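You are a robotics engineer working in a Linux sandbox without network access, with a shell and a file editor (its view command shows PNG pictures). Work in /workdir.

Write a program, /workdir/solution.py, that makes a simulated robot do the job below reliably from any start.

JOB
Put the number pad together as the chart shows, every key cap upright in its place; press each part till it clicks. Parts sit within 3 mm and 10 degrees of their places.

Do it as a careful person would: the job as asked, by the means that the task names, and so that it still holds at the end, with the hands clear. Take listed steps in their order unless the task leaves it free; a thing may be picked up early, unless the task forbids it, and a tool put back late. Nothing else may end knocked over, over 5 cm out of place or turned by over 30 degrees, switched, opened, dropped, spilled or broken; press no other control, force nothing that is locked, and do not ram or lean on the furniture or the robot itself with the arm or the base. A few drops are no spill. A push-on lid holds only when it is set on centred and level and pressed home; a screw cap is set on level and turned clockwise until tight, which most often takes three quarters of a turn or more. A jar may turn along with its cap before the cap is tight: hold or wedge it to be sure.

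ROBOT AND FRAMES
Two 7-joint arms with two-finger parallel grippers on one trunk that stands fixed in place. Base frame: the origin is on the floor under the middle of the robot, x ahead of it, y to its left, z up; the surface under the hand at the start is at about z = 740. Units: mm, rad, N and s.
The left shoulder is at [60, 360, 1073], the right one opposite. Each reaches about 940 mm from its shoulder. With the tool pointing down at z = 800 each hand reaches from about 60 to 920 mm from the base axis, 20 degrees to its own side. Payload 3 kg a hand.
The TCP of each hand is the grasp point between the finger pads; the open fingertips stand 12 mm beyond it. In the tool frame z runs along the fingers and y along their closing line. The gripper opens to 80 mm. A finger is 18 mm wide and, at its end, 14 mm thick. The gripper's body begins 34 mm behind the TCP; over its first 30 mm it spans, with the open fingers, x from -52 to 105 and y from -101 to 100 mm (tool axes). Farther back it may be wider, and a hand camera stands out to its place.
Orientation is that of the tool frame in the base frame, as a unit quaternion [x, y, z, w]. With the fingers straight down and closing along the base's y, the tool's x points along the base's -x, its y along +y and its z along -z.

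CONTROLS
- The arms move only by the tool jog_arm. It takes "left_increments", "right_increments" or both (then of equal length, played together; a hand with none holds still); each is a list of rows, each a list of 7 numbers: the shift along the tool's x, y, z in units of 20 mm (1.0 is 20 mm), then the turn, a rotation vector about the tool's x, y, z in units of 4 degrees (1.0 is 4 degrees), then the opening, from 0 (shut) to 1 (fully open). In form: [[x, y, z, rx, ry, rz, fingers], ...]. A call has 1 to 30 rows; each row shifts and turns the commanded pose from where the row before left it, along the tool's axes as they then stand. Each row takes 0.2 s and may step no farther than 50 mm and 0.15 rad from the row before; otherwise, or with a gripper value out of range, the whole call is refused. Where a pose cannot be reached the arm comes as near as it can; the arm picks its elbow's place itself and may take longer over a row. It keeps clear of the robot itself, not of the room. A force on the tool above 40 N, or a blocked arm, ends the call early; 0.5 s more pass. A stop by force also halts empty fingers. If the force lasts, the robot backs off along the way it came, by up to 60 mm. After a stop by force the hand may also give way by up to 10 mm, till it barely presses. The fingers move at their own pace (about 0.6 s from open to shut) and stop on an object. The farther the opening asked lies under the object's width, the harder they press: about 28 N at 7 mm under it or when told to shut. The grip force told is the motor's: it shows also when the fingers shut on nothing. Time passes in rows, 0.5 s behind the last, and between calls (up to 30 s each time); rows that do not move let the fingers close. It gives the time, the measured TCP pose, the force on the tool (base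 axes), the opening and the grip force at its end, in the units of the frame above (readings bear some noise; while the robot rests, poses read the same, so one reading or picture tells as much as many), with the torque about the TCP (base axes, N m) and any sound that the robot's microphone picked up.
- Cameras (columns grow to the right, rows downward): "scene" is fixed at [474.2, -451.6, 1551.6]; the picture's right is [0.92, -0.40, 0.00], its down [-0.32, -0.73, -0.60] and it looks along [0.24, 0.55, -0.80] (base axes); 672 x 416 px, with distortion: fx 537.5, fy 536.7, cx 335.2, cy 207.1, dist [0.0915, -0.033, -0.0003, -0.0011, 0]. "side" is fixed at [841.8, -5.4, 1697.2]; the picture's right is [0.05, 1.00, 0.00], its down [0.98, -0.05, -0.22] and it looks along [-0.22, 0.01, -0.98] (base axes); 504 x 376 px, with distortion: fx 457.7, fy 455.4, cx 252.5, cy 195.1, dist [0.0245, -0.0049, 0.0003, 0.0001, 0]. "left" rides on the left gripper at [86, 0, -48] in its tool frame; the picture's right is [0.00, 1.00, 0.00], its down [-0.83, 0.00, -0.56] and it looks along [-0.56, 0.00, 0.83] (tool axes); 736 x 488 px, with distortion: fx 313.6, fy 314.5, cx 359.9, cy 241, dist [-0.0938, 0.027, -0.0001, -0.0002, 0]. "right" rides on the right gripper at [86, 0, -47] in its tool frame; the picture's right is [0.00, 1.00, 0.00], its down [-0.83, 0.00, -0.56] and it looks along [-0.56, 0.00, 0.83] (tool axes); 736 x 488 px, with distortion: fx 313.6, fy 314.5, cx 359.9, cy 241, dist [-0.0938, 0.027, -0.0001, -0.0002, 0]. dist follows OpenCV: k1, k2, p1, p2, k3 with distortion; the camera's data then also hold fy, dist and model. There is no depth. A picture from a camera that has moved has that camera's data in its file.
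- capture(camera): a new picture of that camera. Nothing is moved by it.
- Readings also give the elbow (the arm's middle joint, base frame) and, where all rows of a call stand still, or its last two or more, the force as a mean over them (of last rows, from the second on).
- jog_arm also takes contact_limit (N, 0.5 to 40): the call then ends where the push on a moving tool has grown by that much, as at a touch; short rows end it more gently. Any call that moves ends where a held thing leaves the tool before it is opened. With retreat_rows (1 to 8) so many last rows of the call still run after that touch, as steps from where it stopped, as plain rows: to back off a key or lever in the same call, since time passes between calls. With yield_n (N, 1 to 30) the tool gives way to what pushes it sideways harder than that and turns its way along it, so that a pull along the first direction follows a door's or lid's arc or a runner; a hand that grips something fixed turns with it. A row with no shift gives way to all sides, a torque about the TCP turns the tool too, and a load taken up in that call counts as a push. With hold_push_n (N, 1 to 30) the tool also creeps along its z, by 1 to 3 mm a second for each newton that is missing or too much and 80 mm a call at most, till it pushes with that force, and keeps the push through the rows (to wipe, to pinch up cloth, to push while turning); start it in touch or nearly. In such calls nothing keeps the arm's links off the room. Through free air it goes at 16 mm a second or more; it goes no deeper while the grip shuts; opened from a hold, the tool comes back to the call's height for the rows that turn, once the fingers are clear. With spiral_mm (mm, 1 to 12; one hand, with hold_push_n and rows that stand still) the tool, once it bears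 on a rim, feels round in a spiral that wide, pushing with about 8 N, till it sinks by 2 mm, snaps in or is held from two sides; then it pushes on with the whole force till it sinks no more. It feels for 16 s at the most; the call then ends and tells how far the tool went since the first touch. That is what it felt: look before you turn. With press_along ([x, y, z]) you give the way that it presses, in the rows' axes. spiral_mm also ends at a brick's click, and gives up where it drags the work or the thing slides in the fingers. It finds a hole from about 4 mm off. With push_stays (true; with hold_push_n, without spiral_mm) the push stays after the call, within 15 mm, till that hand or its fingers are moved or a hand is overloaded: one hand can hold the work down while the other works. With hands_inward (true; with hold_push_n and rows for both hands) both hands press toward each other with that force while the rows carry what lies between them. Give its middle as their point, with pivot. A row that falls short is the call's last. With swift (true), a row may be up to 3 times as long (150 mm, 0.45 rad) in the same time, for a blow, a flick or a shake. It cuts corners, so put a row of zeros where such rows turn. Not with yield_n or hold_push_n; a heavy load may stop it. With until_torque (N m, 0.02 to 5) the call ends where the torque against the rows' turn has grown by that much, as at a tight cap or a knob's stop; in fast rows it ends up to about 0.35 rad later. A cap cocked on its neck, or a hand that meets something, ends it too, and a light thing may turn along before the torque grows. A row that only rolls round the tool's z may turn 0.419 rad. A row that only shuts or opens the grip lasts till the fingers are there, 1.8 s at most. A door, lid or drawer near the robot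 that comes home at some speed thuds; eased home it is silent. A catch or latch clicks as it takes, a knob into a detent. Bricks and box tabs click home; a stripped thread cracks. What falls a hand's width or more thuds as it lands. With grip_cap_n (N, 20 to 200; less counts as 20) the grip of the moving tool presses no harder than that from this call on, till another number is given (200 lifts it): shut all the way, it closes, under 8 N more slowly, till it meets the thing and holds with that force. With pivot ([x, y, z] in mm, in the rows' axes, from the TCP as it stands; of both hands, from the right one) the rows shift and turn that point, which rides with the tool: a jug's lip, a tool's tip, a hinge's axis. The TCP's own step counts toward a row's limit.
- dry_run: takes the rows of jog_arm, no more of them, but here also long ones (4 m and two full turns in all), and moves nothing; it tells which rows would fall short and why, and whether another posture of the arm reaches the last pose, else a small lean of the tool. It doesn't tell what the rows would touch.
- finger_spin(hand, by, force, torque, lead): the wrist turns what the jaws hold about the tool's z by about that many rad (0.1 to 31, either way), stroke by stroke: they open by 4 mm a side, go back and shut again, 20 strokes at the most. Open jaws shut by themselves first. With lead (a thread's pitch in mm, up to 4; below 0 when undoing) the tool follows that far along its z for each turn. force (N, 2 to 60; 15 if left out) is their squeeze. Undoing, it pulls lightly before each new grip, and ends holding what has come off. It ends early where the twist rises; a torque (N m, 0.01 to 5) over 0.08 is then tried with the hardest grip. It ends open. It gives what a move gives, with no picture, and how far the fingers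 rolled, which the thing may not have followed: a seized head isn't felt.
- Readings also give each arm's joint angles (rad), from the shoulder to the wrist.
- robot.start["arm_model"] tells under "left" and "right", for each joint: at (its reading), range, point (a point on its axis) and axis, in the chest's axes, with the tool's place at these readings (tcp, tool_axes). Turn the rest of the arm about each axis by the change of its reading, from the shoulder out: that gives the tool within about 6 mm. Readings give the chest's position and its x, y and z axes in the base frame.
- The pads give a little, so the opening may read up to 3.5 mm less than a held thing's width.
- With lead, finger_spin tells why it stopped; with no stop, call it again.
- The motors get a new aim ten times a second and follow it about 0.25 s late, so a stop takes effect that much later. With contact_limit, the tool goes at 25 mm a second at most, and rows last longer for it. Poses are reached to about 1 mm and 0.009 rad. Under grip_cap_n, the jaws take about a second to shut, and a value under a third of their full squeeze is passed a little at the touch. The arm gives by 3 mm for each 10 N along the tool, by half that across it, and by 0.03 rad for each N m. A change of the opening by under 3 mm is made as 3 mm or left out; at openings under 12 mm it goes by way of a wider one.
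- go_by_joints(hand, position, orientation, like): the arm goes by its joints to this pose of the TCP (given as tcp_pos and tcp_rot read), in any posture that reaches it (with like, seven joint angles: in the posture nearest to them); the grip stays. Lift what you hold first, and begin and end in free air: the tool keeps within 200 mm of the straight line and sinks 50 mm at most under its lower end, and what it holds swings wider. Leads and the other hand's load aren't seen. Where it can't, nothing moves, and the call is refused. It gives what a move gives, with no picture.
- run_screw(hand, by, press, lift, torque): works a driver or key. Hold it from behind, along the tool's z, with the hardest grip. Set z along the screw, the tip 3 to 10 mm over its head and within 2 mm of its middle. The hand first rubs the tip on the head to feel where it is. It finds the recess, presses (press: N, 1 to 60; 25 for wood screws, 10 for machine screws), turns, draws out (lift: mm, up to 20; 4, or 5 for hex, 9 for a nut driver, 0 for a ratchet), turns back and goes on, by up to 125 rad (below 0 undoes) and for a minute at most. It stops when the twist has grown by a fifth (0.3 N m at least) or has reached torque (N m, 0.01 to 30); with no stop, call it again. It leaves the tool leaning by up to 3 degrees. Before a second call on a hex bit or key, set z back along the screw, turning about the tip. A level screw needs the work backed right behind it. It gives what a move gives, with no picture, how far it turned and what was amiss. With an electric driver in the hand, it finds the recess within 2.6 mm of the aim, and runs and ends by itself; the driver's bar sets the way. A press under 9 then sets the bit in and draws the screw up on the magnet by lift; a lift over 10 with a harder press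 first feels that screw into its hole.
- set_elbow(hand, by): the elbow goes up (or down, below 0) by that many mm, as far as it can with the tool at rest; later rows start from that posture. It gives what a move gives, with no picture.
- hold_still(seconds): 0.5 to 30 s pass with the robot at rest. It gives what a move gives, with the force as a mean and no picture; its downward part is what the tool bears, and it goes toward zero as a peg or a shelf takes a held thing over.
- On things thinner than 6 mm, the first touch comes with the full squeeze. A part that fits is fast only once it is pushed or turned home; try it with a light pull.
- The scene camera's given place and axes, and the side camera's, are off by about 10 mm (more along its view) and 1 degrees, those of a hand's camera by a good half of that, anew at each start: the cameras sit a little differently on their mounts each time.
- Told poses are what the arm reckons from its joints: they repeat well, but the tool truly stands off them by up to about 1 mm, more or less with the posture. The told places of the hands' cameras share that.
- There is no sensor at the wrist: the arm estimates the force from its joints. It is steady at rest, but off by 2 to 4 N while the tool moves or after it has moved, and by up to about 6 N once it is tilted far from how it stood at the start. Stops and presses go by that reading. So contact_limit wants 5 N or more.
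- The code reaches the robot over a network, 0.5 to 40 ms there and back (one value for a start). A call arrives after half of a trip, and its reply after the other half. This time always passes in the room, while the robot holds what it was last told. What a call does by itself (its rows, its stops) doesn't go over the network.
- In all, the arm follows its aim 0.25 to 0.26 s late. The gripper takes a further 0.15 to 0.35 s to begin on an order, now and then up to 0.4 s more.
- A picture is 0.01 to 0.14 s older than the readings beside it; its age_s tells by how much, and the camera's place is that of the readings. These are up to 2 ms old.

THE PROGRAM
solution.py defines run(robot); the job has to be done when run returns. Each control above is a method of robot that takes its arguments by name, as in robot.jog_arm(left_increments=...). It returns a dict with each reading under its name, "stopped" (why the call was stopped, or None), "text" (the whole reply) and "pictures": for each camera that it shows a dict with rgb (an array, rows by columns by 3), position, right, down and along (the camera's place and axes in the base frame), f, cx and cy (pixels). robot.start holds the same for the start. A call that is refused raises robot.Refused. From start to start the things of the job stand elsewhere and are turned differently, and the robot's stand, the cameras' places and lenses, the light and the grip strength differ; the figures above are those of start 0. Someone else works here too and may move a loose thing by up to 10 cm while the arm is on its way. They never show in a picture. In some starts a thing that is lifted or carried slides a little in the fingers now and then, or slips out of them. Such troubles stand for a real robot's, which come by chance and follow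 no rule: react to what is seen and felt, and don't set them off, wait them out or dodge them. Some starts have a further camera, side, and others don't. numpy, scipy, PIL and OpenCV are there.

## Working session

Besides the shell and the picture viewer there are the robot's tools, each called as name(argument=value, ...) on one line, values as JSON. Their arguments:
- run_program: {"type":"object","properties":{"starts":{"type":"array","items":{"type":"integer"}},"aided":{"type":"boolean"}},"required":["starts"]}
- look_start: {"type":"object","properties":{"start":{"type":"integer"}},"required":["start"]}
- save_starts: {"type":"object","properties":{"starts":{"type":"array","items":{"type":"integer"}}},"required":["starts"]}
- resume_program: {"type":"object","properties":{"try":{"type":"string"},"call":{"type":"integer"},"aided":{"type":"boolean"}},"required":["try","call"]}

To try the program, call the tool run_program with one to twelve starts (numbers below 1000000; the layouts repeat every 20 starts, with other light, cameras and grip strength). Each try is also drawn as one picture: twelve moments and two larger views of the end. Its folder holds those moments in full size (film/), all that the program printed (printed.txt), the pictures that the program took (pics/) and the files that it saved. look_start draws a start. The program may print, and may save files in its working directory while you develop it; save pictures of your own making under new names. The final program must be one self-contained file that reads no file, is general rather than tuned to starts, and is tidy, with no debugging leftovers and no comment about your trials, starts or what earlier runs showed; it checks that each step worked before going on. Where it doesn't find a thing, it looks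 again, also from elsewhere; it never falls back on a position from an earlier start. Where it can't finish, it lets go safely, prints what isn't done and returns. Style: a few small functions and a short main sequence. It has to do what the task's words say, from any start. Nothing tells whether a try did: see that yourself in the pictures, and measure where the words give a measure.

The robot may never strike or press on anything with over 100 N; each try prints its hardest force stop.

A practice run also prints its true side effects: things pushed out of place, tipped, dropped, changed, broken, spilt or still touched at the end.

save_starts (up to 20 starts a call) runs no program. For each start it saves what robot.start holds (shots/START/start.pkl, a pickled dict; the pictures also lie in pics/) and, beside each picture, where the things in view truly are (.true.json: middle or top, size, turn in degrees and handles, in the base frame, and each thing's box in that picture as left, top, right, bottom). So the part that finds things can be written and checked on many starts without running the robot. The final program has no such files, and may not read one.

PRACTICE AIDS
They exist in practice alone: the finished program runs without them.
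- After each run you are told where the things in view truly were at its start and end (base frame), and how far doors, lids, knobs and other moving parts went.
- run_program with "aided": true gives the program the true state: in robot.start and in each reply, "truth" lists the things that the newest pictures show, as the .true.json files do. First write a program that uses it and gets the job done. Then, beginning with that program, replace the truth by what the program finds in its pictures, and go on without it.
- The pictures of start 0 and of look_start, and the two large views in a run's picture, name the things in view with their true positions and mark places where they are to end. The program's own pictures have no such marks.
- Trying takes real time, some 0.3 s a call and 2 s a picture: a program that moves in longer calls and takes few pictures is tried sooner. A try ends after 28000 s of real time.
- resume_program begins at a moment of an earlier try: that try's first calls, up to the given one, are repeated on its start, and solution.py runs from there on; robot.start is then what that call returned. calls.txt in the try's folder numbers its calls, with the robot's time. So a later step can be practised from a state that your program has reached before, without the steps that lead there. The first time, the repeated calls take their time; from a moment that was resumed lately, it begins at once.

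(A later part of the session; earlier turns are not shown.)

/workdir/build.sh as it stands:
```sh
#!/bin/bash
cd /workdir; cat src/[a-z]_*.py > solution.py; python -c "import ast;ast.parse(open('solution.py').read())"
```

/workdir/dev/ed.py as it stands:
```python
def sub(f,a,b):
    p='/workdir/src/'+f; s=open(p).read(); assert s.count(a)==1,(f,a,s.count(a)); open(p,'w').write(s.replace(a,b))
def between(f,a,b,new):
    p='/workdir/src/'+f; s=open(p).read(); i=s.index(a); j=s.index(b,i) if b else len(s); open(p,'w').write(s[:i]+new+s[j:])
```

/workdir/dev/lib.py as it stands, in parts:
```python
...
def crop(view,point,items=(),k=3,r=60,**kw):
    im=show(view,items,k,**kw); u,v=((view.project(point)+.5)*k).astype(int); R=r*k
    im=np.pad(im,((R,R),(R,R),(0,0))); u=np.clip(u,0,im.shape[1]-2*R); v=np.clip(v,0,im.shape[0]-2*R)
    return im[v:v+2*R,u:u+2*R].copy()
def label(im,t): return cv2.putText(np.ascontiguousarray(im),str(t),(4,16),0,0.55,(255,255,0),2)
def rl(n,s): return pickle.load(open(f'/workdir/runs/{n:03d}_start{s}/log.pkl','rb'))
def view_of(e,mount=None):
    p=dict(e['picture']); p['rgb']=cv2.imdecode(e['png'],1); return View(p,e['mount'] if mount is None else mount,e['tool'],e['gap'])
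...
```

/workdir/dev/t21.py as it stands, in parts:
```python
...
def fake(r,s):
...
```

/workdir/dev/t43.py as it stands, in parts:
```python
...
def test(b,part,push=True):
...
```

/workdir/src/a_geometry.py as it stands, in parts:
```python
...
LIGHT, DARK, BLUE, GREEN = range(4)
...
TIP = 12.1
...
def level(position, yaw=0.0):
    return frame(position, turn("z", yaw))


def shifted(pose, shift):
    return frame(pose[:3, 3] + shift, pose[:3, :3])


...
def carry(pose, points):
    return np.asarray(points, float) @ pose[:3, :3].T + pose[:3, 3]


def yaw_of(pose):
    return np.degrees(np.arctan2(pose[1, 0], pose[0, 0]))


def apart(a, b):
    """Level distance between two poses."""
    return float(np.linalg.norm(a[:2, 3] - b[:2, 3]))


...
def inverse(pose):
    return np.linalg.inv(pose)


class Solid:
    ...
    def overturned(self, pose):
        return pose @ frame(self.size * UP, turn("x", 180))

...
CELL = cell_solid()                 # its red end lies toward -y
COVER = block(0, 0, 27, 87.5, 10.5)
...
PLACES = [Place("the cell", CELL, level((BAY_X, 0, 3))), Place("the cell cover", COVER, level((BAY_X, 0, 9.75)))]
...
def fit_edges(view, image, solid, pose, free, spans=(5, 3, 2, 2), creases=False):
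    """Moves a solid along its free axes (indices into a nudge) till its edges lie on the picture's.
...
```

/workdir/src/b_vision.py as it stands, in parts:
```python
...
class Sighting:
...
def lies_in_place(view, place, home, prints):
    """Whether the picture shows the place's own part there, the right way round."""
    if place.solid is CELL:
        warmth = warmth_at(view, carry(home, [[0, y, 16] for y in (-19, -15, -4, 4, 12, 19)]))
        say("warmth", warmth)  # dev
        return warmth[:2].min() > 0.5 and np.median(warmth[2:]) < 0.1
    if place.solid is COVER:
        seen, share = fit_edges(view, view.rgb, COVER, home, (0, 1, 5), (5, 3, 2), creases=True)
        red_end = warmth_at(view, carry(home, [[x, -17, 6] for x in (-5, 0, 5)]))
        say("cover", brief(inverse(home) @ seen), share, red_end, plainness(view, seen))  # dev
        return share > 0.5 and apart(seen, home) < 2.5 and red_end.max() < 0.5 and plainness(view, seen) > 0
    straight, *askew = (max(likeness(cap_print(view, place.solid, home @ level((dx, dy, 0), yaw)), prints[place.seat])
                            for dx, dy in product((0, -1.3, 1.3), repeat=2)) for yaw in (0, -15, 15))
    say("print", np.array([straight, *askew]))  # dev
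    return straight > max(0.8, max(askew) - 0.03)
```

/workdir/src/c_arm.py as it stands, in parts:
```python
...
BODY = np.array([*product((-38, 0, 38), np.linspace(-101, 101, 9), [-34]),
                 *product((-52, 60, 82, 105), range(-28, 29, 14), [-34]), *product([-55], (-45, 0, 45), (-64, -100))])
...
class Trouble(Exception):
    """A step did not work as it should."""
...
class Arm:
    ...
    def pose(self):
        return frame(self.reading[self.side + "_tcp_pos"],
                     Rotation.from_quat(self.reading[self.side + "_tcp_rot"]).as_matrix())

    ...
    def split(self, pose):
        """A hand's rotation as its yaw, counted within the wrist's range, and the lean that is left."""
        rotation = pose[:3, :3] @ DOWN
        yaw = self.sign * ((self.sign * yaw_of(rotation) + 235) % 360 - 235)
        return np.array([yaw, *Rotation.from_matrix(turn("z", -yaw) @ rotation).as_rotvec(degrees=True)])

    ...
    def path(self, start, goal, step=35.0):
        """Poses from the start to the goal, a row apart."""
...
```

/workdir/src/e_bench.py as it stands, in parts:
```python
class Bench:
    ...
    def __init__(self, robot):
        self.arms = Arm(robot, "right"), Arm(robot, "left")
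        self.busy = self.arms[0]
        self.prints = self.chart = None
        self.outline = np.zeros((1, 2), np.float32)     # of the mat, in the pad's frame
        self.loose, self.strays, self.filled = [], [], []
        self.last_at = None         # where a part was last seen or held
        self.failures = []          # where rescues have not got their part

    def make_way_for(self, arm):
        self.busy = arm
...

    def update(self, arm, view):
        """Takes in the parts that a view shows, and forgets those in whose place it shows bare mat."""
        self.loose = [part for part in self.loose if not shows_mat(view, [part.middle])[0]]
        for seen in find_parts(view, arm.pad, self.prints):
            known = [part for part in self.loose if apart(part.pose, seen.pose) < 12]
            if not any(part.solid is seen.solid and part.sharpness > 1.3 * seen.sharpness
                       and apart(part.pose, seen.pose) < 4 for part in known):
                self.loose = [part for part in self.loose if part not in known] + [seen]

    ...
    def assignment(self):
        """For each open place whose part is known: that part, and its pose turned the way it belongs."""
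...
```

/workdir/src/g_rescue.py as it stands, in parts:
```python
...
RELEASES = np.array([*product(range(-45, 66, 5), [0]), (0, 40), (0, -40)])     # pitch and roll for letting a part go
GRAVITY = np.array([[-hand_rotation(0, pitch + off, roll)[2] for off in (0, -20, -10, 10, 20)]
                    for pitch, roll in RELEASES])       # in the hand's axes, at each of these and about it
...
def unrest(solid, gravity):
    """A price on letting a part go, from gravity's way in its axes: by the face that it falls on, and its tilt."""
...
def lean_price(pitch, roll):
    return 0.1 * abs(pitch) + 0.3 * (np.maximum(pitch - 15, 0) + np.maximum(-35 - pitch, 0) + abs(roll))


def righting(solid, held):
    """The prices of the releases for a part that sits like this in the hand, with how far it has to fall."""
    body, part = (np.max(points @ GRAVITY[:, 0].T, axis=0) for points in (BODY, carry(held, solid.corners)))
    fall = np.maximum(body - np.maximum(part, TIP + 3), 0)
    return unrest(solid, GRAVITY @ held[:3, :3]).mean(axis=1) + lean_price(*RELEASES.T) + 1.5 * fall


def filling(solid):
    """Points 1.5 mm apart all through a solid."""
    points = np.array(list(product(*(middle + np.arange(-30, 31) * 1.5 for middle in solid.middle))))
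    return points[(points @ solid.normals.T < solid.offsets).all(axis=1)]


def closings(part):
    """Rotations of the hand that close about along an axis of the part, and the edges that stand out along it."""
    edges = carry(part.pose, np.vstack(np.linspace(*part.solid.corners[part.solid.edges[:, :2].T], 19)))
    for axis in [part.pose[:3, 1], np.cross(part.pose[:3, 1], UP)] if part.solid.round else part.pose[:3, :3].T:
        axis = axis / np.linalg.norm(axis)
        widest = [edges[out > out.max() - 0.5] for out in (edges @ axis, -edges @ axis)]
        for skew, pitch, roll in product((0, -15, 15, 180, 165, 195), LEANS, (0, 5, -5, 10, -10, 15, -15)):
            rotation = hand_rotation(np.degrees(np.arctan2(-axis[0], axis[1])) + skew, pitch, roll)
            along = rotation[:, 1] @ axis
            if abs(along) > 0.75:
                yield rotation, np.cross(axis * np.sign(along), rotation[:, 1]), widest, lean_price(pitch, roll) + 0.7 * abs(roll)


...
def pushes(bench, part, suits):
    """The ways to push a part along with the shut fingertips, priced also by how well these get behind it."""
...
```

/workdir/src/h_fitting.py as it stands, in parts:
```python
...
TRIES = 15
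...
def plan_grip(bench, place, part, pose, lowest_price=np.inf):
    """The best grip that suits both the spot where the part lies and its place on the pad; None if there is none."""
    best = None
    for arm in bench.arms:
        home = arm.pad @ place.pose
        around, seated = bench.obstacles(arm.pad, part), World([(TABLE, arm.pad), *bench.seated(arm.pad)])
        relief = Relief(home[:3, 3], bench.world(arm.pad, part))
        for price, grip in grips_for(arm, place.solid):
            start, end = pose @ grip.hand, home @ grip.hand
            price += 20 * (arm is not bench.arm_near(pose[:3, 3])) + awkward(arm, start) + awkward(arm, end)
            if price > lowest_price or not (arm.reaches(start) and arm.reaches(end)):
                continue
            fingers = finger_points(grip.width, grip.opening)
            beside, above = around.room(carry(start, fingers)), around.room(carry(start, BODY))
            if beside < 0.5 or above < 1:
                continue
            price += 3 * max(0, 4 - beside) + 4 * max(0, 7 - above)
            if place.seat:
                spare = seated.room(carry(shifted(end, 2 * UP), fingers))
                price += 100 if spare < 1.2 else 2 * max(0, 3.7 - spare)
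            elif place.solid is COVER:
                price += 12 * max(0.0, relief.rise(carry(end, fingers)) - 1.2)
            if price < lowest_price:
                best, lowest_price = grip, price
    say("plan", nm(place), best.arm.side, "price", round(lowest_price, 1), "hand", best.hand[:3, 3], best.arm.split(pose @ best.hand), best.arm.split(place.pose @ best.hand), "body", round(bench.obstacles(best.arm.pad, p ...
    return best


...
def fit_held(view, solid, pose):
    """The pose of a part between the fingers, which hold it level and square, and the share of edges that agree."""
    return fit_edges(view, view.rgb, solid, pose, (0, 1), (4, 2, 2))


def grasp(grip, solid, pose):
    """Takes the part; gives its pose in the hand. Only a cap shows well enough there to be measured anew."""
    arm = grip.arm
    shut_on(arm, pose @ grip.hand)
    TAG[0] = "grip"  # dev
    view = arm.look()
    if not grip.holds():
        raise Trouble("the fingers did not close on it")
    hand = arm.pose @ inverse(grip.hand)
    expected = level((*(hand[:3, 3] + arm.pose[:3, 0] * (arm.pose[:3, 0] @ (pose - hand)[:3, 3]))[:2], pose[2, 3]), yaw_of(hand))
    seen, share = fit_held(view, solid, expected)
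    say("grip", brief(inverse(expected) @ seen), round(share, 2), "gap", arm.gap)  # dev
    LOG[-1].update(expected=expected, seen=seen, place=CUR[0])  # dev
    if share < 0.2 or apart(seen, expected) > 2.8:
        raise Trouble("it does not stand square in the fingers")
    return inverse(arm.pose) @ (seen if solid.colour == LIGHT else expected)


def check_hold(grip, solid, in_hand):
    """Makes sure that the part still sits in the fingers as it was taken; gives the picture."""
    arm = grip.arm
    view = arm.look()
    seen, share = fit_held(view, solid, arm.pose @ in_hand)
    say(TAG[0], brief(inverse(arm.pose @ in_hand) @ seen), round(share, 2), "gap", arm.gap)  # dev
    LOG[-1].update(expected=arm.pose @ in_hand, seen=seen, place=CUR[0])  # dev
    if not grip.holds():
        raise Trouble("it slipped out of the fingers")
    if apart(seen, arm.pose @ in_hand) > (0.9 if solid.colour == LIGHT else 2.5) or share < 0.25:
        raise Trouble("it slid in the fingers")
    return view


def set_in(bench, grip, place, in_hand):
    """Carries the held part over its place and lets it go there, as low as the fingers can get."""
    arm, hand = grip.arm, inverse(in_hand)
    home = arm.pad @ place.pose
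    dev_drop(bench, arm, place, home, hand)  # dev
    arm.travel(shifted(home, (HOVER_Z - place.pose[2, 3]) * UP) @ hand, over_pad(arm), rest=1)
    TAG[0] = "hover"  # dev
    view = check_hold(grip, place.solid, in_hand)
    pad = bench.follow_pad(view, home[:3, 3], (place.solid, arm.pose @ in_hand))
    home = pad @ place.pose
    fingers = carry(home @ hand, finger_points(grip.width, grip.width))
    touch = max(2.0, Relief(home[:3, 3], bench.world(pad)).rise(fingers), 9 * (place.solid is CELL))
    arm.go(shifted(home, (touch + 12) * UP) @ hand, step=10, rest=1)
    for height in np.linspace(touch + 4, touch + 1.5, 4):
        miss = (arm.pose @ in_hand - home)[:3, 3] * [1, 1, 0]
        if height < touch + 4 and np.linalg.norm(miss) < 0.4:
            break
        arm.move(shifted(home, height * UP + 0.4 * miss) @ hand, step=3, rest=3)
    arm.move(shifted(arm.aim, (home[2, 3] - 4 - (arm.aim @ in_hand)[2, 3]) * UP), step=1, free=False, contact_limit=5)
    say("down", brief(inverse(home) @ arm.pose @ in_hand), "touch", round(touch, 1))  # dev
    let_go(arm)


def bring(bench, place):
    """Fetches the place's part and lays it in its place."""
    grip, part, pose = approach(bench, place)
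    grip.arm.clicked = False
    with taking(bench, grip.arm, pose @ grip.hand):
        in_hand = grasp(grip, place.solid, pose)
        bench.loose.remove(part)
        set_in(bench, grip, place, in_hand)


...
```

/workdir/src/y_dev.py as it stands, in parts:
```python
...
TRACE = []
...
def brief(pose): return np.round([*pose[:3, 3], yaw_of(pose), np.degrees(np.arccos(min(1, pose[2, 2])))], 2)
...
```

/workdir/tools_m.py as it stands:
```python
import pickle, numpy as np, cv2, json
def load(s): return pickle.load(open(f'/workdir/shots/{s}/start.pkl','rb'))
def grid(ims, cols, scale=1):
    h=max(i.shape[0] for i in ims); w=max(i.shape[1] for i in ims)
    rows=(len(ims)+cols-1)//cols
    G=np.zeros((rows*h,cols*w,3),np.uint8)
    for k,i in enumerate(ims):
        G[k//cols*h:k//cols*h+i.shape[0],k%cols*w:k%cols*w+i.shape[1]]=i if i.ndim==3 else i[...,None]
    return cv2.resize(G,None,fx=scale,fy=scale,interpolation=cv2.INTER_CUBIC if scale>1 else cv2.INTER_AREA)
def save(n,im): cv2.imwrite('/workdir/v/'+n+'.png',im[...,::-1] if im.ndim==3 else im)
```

```bash
cd /workdir/dev && grep -h "^grip\|^hover\|^plan cell cover\|^seen" ../runs/026_start8/trace.txt | sed -n '10,30p' | cut -c1-200; cat > t44.py <<'EOF'
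from lib import *
ims=[]
for r,s in ((26,8),(26,9),(26,10),(24,5),(25,4)):
    L=rl(r,s); n=0
    for i,e in enumerate(L):
        if e['tag'] in('grip','hover') and e.get('place')=='cell cover':
            v=view_of(e); seen,share=fit_held(v,COVER,e['expected'])
            print(r,s,i,e['tag'],brief(inverse(e['expected'])@seen),round(share,2))
            if n<(4 if s==8 else 2): n+=1; ims.append(label(crop(v,carry(e['tool'],[0,0,22]),[(COVER,e['expected'])],k=2,r=90,tint=False),f'{s}.{i} {share:.2f}'))
save('a',grid(ims,4))
EOF
python t44.py
```

```text
plan cell cover right price 37.4 hand [ -0.   -47.79  15.38] [ -0.   0. -10.   0.] [ 90.   0. -10.   0.] body 32.3
plan cell cover right price 40.4 hand [ -0.   -47.79  15.38] [179.89  -0.   -10.    -0.  ] [ 90.   0. -10.   0.] body 11.3
seen [ 747.09 -265.16  751.     90.22    0.  ] 0.52 
grip [-0.12  7.03  0.   -0.    0.  ] 0.52 gap 26.6
plan cell cover right price 37.4 hand [ -0.   -47.79  15.38] [  0.92  -0.   -10.    -0.  ] [ 90.   0. -10.   0.] body 28.4
seen [ 773.89 -276.27  751.    -88.9     0.  ] 0.87 
grip [ 0.31  6.52  0.   -0.    0.  ] 0.56 gap 26.6
plan cell cover right price 37.4 hand [ -0.   -47.79  15.38] [  1.24   0.   -10.     0.  ] [ 90.   0. -10.   0.] body 28.4
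seen [ 773.92 -276.19  751.    -88.61    0.  ] 0.87 
grip [0.4  4.72 0.   0.   0.  ] 0.57 gap 26.6
plan cell cover right price 37.3 hand [ -0.   -47.79  15.38] [  1.65   0.   -10.     0.  ] [ 90.   0. -10.   0.] body 28.4
seen [ 773.96 -275.99  751.    -88.28    0.  ] 0.88 
grip [0.43 4.9  0.   0.   0.  ] 0.57 gap 26.6
plan cell cover right price 37.3 hand [ -0.   -47.79  15.38] [  1.82   0.   -10.     0.  ] [ 90.   0. -10.   0.] body 28.4
seen [ 774.02 -275.73  751.    -88.07    0.  ] 0.91 
grip [ 0.14  7.12  0.   -0.    0.  ] 0.58 gap 26.6
plan cell cover right price 37.3 hand [ -0.   -47.79  15.38] [  2.06   0.   -10.     0.  ] [ 90.   0. -10.   0.] body 28.4
seen [ 773.84 -275.69  751.    -87.88    0.  ] 0.86 
grip [-0.13  7.13  0.    0.    0.  ] 0.71 gap 26.6
plan cell cover right price 37.3 hand [ -0.   -47.79  15.38] [  2.59  -0.   -10.    -0.  ] [ 90.   0. -10.   0.] body 28.4
seen [ 774.19 -276.21  751.    -87.26    0.  ] 0.84 
26 8 82 grip [-0.12  7.03  0.   -0.    0.  ] 0.52
26 8 94 grip [ 0.31  6.52  0.   -0.    0.  ] 0.56
26 8 106 grip [0.4  4.72 0.   0.   0.  ] 0.57
26 8 118 grip [0.43 4.9  0.   0.   0.  ] 0.57
26 8 130 grip [ 0.14  7.12  0.   -0.    0.  ] 0.58
26 8 142 grip [-0.13  7.13  0.    0.    0.  ] 0.71
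26 8 154 grip [ 0.47  7.18  0.   -0.    0.  ] 0.69
26 8 166 grip [-0.34  0.22  0.   -0.    0.  ] 0.26
26 8 368 grip [ 0.11  5.06  0.   -0.    0.  ] 0.56
26 8 380 grip [-0.44  5.04  0.   -0.    0.  ] 0.59
26 8 392 grip [ 0.56  7.01  0.   -0.    0.  ] 0.71
26 8 404 grip [0.13 6.11 0.   0.   0.  ] 0.55
26 9 97 grip [0.62 1.04 0.   0.   0.  ] 0.56
26 9 181 grip [-0.22  0.84  0.    0.    0.  ] 0.72
26 9 207 grip [ 0.28 -0.21  0.    0.    0.  ] 0.58
26 9 219 grip [ 0.52 -0.33  0.    0.    0.  ] 0.5
26 9 220 hover [-0.04 -0.4  -0.   -0.    0.  ] 0.79
26 10 63 grip [-0.6  -0.64  0.   -0.    0.  ] 0.45
26 10 87 grip [-0.87  1.03  0.    0.    0.  ] 0.56
26 10 107 grip [0.12 0.47 0.   0.   0.  ] 0.54
26 10 119 grip [-0.22 -0.88  0.   -0.    0.  ] 0.8
26 10 120 hover [-0.13 -0.66  0.   -0.    0.  ] 0.83
24 5 34 grip [-0.61  0.07  0.   -0.    0.  ] 0.67
24 5 35 hover [-0.51 -0.52  0.    0.    0.  ] 0.75
25 4 64 grip [-0.53  0.06  0.   -0.    0.  ] 0.74
25 4 65 hover [-0.52 -0.    0.   -0.    0.  ] 0.74
```

View /workdir/v/a.png

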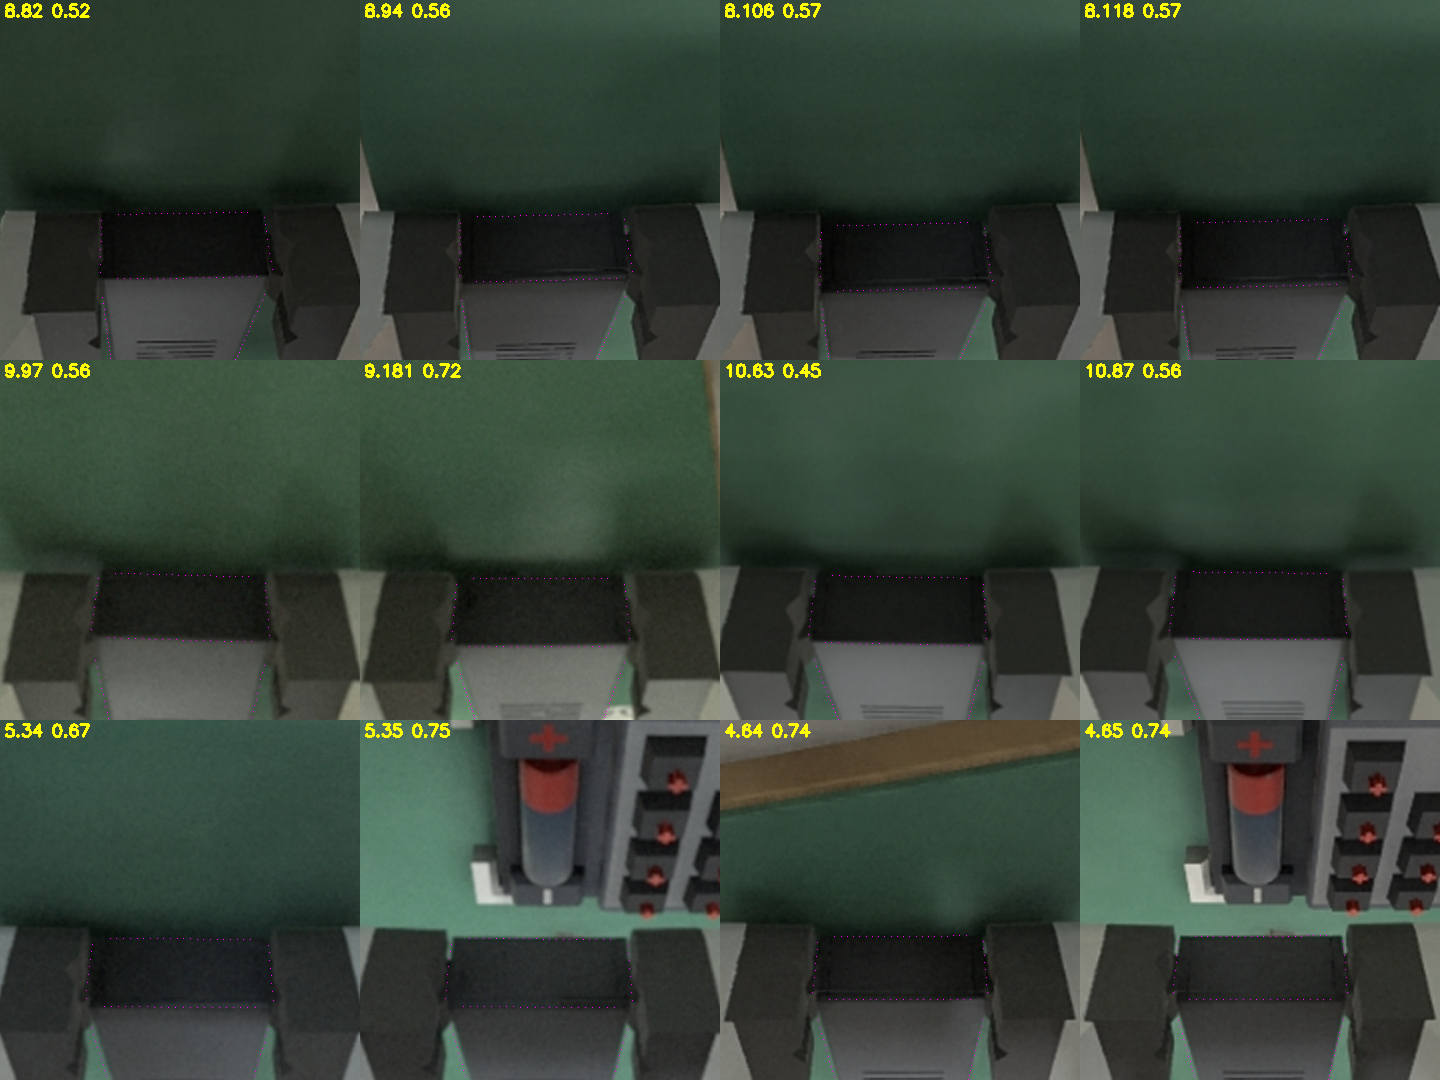

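```bash
cd /workdir/dev && cat > t45.py <<'EOF'
from lib import *
import os,re
for d in sorted(glob.glob('/workdir/runs/0[12][0-9]_start*')):
    r,s=map(int,re.findall(r'\d+',os.path.basename(d)))
    if r<17 or not os.path.exists(d+'/log.pkl'): continue
    L=rl(r,s); out={}
    for i,e in enumerate(L):
        if e['tag'] in('grip','hover') and e.get('place') in('cell','cell cover'):
            solid=CELL if e['place']=='cell' else COVER
            v=view_of(e); seen,share=fit_edges(v,v.rgb,solid,e['expected'],(0,1),(4,2,2),creases=True)
            out.setdefault(e['place']+' '+e['tag'],[]).append(f"{apart(seen,e['expected']):.1f}/{share:.2f}")
    if out: print(r,s,'|'.join(k+': '+' '.join(v[:7]) for k,v in out.items()))
EOF
python t45.py; cd ../runs; echo; grep -h "^cover \|^warmth" 02[456]*/trace.txt | cut -c1-110 | awk '{$1=$1};1' | head -70 | column -c 200
```

```text
17 1 cell grip: 1.3/0.50|cell hover: 0.7/0.71|cell cover grip: 1.4/0.55|cell cover hover: 0.2/0.60
17 3 cell cover grip: 0.3/0.65|cell cover hover: 0.1/0.64
17 4 cell grip: 0.7/0.54|cell hover: 0.9/0.35|cell cover grip: 0.6/0.70|cell cover hover: 0.3/0.70
17 5 cell grip: 1.0/0.36|cell hover: 0.6/0.55|cell cover grip: 0.5/0.77|cell cover hover: 0.2/0.65
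17 6 cell grip: 1.1/0.60|cell hover: 0.7/0.20|cell cover grip: 0.4/0.86|cell cover hover: 0.0/0.80
17 7 cell grip: 0.7/0.35|cell hover: 0.4/0.58|cell cover grip: 0.4/0.88|cell cover hover: 0.1/0.78
20 3 cell grip: 0.9/0.36|cell hover: 0.1/0.64|cell cover grip: 0.5/0.57|cell cover hover: 0.2/0.62
20 7 cell grip: 1.2/0.38|cell hover: 0.4/0.58|cell cover grip: 2.8/0.75 0.6/0.67 1.0/0.78 1.1/0.86|cell cover hover: 0.6/0.80 0.9/0.49 0.3/0.75
21 2 cell grip: 1.4/0.54|cell hover: 0.6/0.83|cell cover grip: 0.5/0.41 0.4/0.40|cell cover hover: 0.2/0.67
24 4 cell grip: 0.7/0.55|cell hover: 0.3/0.82|cell cover grip: 0.8/0.65 0.5/0.83|cell cover hover: 0.3/0.86
24 5 cell grip: 0.7/0.84|cell hover: 0.8/0.88|cell cover grip: 0.6/0.56|cell cover hover: 0.7/0.60
24 6 cell grip: 0.6/0.58|cell hover: 0.6/0.62|cell cover grip: 0.8/0.62|cell cover hover: 0.7/0.61
25 4 cell cover grip: 1.0/0.72|cell cover hover: 1.2/0.74
26 10 cell grip: 0.3/0.75 0.8/0.58|cell cover grip: 0.7/0.48 0.9/0.72 1.5/0.66 1.1/0.73|cell cover hover: 0.4/0.68
26 8 cell grip: 1.4/0.62 0.5/0.41 0.1/0.75 1.5/0.56|cell hover: 1.0/0.50|cell cover grip: 0.1/0.43 1.3/0.44 1.2/0.44 1.4/0.41 0.7/0.52 0.6/0.57 0.6/0.69
26 9 cell grip: 1.3/0.38 1.3/0.48 0.4/0.75 0.8/0.54|cell hover: 0.5/0.62|cell cover grip: 0.7/0.53 0.4/0.75 1.5/0.72 0.6/0.59|cell cover hover: 0.1/0.82
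bash: column: command not found
```

```bash
cd /workdir/runs; for d in 017* 02[0-6]*; do echo -n "$d: "; grep -h "^cover " $d/trace.txt | python3 -c "
import sys,re
for l in list(sys.stdin)[:14]:
    n=[float(x) for x in re.findall(r'-?\d+\.?\d*(?:e-?\d+)?',l)]
    if max(n[6:9])<0.5: print('%.1f/%.2f/%s'%((n[0]**2+n[1]**2)**.5,n[5],'%.2f'%n[9] if len(n)>9 else ''),end=' ')
"; grep -h "^warmth" $d/trace.txt | tail -1 | tr -s ' '; echo; done | grep -v '^$'; cat 02[04]*/trace.txt 017*/trace.txt | grep "^print" | python3 -c "
import sys,re,numpy as np
v=np.array([[float(x) for x in re.findall(r'\d+\.?\d*',l)][0] for l in sys.stdin]); print(len(v),np.histogram(v,[0,.5,.6,.7,.75,.8,.85,.9,.95,1.01]))"
```

```text
017_start1: 
017_start3: 
017_start4: 
017_start5: 
017_start6: 
017_start7: 
020_start3: warmth [ 1.07 0.92 -0. -0.02 -0.14 -0.18]
020_start7: warmth [ 1.15 0.85 -0.02 -0.02 -0.14 -0.21]
021_start2: 1.0/0.87/ warmth [ 1.55 1.53 -0.28 -0.12 -0.02 -0.03]
022_start2: 
023_start2: 
024_start4: 1.5/0.67/ warmth [ 1.53 1.54 -0.29 -0.14 0. -0.03]
024_start5: 0.5/0.70/ 0.2/0.58/ warmth [ 1.48 1.48 -0.27 -0.12 -0.01 -0.06]
024_start6: 0.4/0.81/ 0.3/0.61/ warmth [ 1.56 1.53 -0.27 -0.12 -0. -0.02]
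025_start4: 0.4/0.76/0.14 
026_start10: 0.5/0.73/0.14 warmth [ 1.29 1.29 -0.12 -0.1 -0.08 -0.08]
026_start8: warmth [ 1.54 1.57 -0.31 -0.19 -0.03 0.03]
026_start9: 0.5/0.77/0.13 warmth [ 1.52 1.55 -0.3 -0.17 -0.02 -0.05]
72 (array([ 2,  0,  0,  0,  0,  0,  1,  6, 63]), array([0.  , 0.5 , 0.6 , 0.7 , 0.75, 0.8 , 0.85, 0.9 , 0.95, 1.01]))Traceback (most recent call last):
  File "<string>", line 5, in <module>
    if max(n[6:9])<0.5: print('%.1f/%.2f/%s'%((n[0]**2+n[1]**2)**.5,n[5],'%.2f'%n[9] if len(n)>9 else ''),end=' ')
       ~~~^^^^^^^^
ValueError: max() iterable argument is empty
Traceback (most recent call last):
  File "<string>", line 5, in <module>
    if max(n[6:9])<0.5: print('%.1f/%.2f/%s'%((n[0]**2+n[1]**2)**.5,n[5],'%.2f'%n[9] if len(n)>9 else ''),end=' ')
       ~~~^^^^^^^^
ValueError: max() iterable argument is empty
```

```bash
cd /workdir/dev && python - <<'EOF'
from ed import *
h='h_fitting.py'
sub('b_vision.py','return share > 0.5 and apart(seen, home) < 2.5','return share > 0.4 and apart(seen, home) < 2.5')
sub('e_bench.py','''        self.failures = []          # where rescues have not got their part
''','''        self.failures = []          # where rescues have not got their part
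        self.doubts = 0             # how often a picture has made the hand put the present part back
''')
sub('e_bench.py','''    def update(self, arm, view):''','''    def doubt(self, complaint):
        """Objects to how a hold looks, but not time after time: in poor light a sound one may look wrong."""
        self.doubts += 1
        if self.doubts <= 3:
            raise Trouble(complaint)

    def update(self, arm, view):''')
sub(h,'''    return fit_edges(view, view.rgb, solid, pose, (0, 1), (4, 2, 2))''','''    return fit_edges(view, view.rgb, solid, pose, (0, 1), (4, 2, 2), creases=solid is COVER)''')
sub(h,'def grasp(grip, solid, pose):','def grasp(bench, grip, solid, pose):')
sub(h,'in_hand = grasp(grip, place.solid, pose)','in_hand = grasp(bench, grip, place.solid, pose)')
sub(h,'''        raise Trouble("it does not stand square in the fingers")
    return inverse(arm.pose) @ (seen if solid.colour == LIGHT else expected)''','''        bench.doubt("it does not stand square in the fingers")
    elif solid.colour == LIGHT:
        return inverse(arm.pose) @ seen
    return inverse(arm.pose) @ expected''')
sub(h,'def check_hold(grip, solid, in_hand):','def check_hold(bench, grip, solid, in_hand):')
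sub(h,'view = check_hold(grip, place.solid, in_hand)','view = check_hold(bench, grip, place.solid, in_hand)')
sub(h,'''        raise Trouble("it slid in the fingers")''','''        bench.doubt("it slid in the fingers")''')
sub(h,'''    for arm in bench.arms:
        arm.clicked = False
    for _ in range(TRIES):''','''    bench.doubts = 0
    for arm in bench.arms:
        arm.clicked = False
    for _ in range(TRIES):''')
g='g_rescue.py'
sub(g,'''    edges = carry(part.pose, np.vstack(np.linspace(*part.solid.corners[part.solid.edges[:, :2].T], 19)))
''','''    corners = part.solid.corners
    if part.solid is COVER:
        corners = corners - 3.5 * np.sign(corners - part.solid.middle)      # its flat sides are held within their rims
    edges = carry(part.pose, np.vstack(np.linspace(*corners[part.solid.edges[:, :2].T], 19)))
''')
EOF
cat > t46.py <<'EOF'
from t43 import *
for s in (8,10):
  b,L=fake(26,s)
  b.loose=[p for p in b.loose if p.solid is not CELL]; b.filled=[PLACES[0]]
  place=PLACES[1]; part,pose=b.assignment()[place]
  for d in (0,15,20,24,28):
    TRACE.clear(); plan_grip(b,place,part,shifted(pose,[-d,0,0])); print(d,TRACE)
  def suits(moved):
        moved = moved @ inverse(part.pose) @ pose
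        return plan_grip(b, place, part, level((*moved[:2, 3], pose[2, 3]), yaw_of(moved)), 48)
  o=list(pushes(b,part,suits))
  for pr,arm,st,stroke in sorted(o,key=lambda o:o[0])[:2]: print('  push',round(pr),arm.side,st[:3,3],arm.split(st),stroke)
  b.loose.remove(part); test(b,part,False)
for p in (level((860,-30,750),9),level((839,-58,750),10),level((845,-82,750),11),level((840,-85,750),10)):
    test(b,Sighting(COVER,COVER.overturned(p),1))
EOF
python t46.py
```

```text
0 []
15 []
20 []
24 ['plan cell cover right price 74.5 hand [ -0.44 -46.87  17.69] [94.11 -2.   -4.   -0.07] [90.   -2.   -4.   -0.07] body 1.3']
28 ['plan cell cover right price 56.8 hand [ -0.4  -46.8   16.69] [94.11 -2.   -4.   -0.07] [90.   -2.   -4.   -0.07] body 4.2']
[ 848.99 -134.91  751.      4.11    0.  ]
  grip 34 80 right 26 [ 847.85 -129.06  769.04] [ 94.11 -10.     0.    -0.  ] -> [ 721.8  -266.32  768.99] [-0.  0.  0.  0.] tilt 0.05 fall 1 6.7 3.5
0 []
15 ['plan cell cover right price 67.3 hand [ -0.4  -46.8   16.69] [94.21 -2.   -4.   -0.07] [90.   -2.   -4.   -0.07] body 1.6']
20 ['plan cell cover right price 50.2 hand [ -0.4  -46.8   16.69] [94.21 -2.   -4.   -0.07] [90.   -2.   -4.   -0.07] body 5.8']
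24 ['plan cell cover right price 42.0 hand [ -0.38 -47.13  15.96] [94.21 -2.   -6.   -0.1 ] [90.  -2.  -6.  -0.1] body 8.0']
28 ['plan cell cover right price 39.6 hand [ -0.18 -47.47  15.68] [94.21 -1.   -8.   -0.07] [90.   -1.   -8.   -0.07] body 8.8']
[ 848.18 -135.33  750.3     4.21    0.  ]
  grip 209 45 right 26 [ 847.47 -135.38  768.34] [ 94.21 -10.     0.    -0.  ] -> [ 774.91 -266.44  772.03] [-0.  0. -5.  0.] tilt 5.0 fall 0 6.6 3.5
[860.  -30.  760.5   9.  180. ]
  push 139 154 right [872.   -22.13 776.83] [195.   -17.26  39.67   6.28] [-21.25  -5.69   0.  ] 5.4
[839.  -58.  760.5  10.  180. ]
  grip 2 248 right 36 [841.51 -76.42 768.71] [ 85.    -4.92 -24.98  -1.09] -> [ 730.86 -259.48  813.87] [180.   0.  40.   0.] tilt 115.6 fall 0 6.1 3.4
  push 903 87 right [826.41  -0.43 767.76] [195.    -9.9   19.95   1.75] [  5.69 -21.25   0.  ] 7.0
[845.  -82.  760.5  11.    nan]
  push 1259 53 right [864.96 -50.51 772.21] [150.   -17.82  19.83   3.14] [-11.   -19.05   0.  ] 7.3
[840.  -85.  760.5  10.  180. ]
  grip 61 219 right 36 [839.84 -87.43 768.46] [ 85.    -4.95 -19.99  -0.87] -> [ 724.18 -264.09  799.84] [180.   0.  45.   0.] tilt 115.62 fall 0 6.3 3.3
  push 1514 49 right [842.74 -25.47 767.76] [180.    -9.9   19.95   1.75] [ -0. -22.   0.] 7.2/workdir/src/y_dev.py:28: RuntimeWarning: invalid value encountered in arccos
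  def brief(pose): return np.round([*pose[:3, 3], yaw_of(pose), np.degrees(np.arccos(min(1, pose[2, 2])))], 2)
```

```bash
cd /workdir/dev && python - <<'EOF'
from ed import *
between('g_rescue.py','def righting(','def filling(','''def righting(solid, held):
    """The prices of the releases for a part that sits like this in the hand, with how far it has to drop and topple."""
    body, part = (points @ GRAVITY[:, 0].T for points in (BODY, carry(held, solid.corners)))
    drop = np.maximum(body.max(axis=0) - np.maximum(part.max(axis=0), TIP + 3), 0)
    return (unrest(solid, GRAVITY @ held[:3, :3]).mean(axis=1) + lean_price(*RELEASES.T) + 1.5 * drop
            + 0.3 * np.ptp(part, axis=0))


''')
sub('y_dev.py','min(1, pose[2, 2])','np.clip(pose[2, 2], -1, 1)')
EOF
python t46.py | tail -9; cd ..; ./build.sh
```

```text
  push 139 154 right [872.   -22.13 776.83] [195.   -17.26  39.67   6.28] [-21.25  -5.69   0.  ] 5.3
[839.  -58.  760.5  10.  180. ]
  grip 2 273 right 36 [841.51 -76.42 768.71] [ 85.    -4.92 -24.98  -1.09] -> [ 730.86 -259.48  813.87] [180.   0.  40.   0.] tilt 115.6 fall 0 6.0 3.3
  push 903 87 right [826.41  -0.43 767.76] [195.    -9.9   19.95   1.75] [  5.69 -21.25   0.  ] 7.1
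[845.  -82.  760.5  11.  180. ]
  push 1259 53 right [864.96 -50.51 772.21] [150.   -17.82  19.83   3.14] [-11.   -19.05   0.  ] 6.9
[840.  -85.  760.5  10.  180. ]
  grip 61 229 right 26 [ 845.62 -121.01  768.34] [100. -10.  -0.  -0.] -> [ 679.91 -266.81  768.58] [-0.  0.  0.  0.] tilt 179.95 fall 0 6.3 3.5
  push 1514 49 right [842.74 -25.47 767.76] [180.    -9.9   19.95   1.75] [ -0. -22.   0.] 7.8
```

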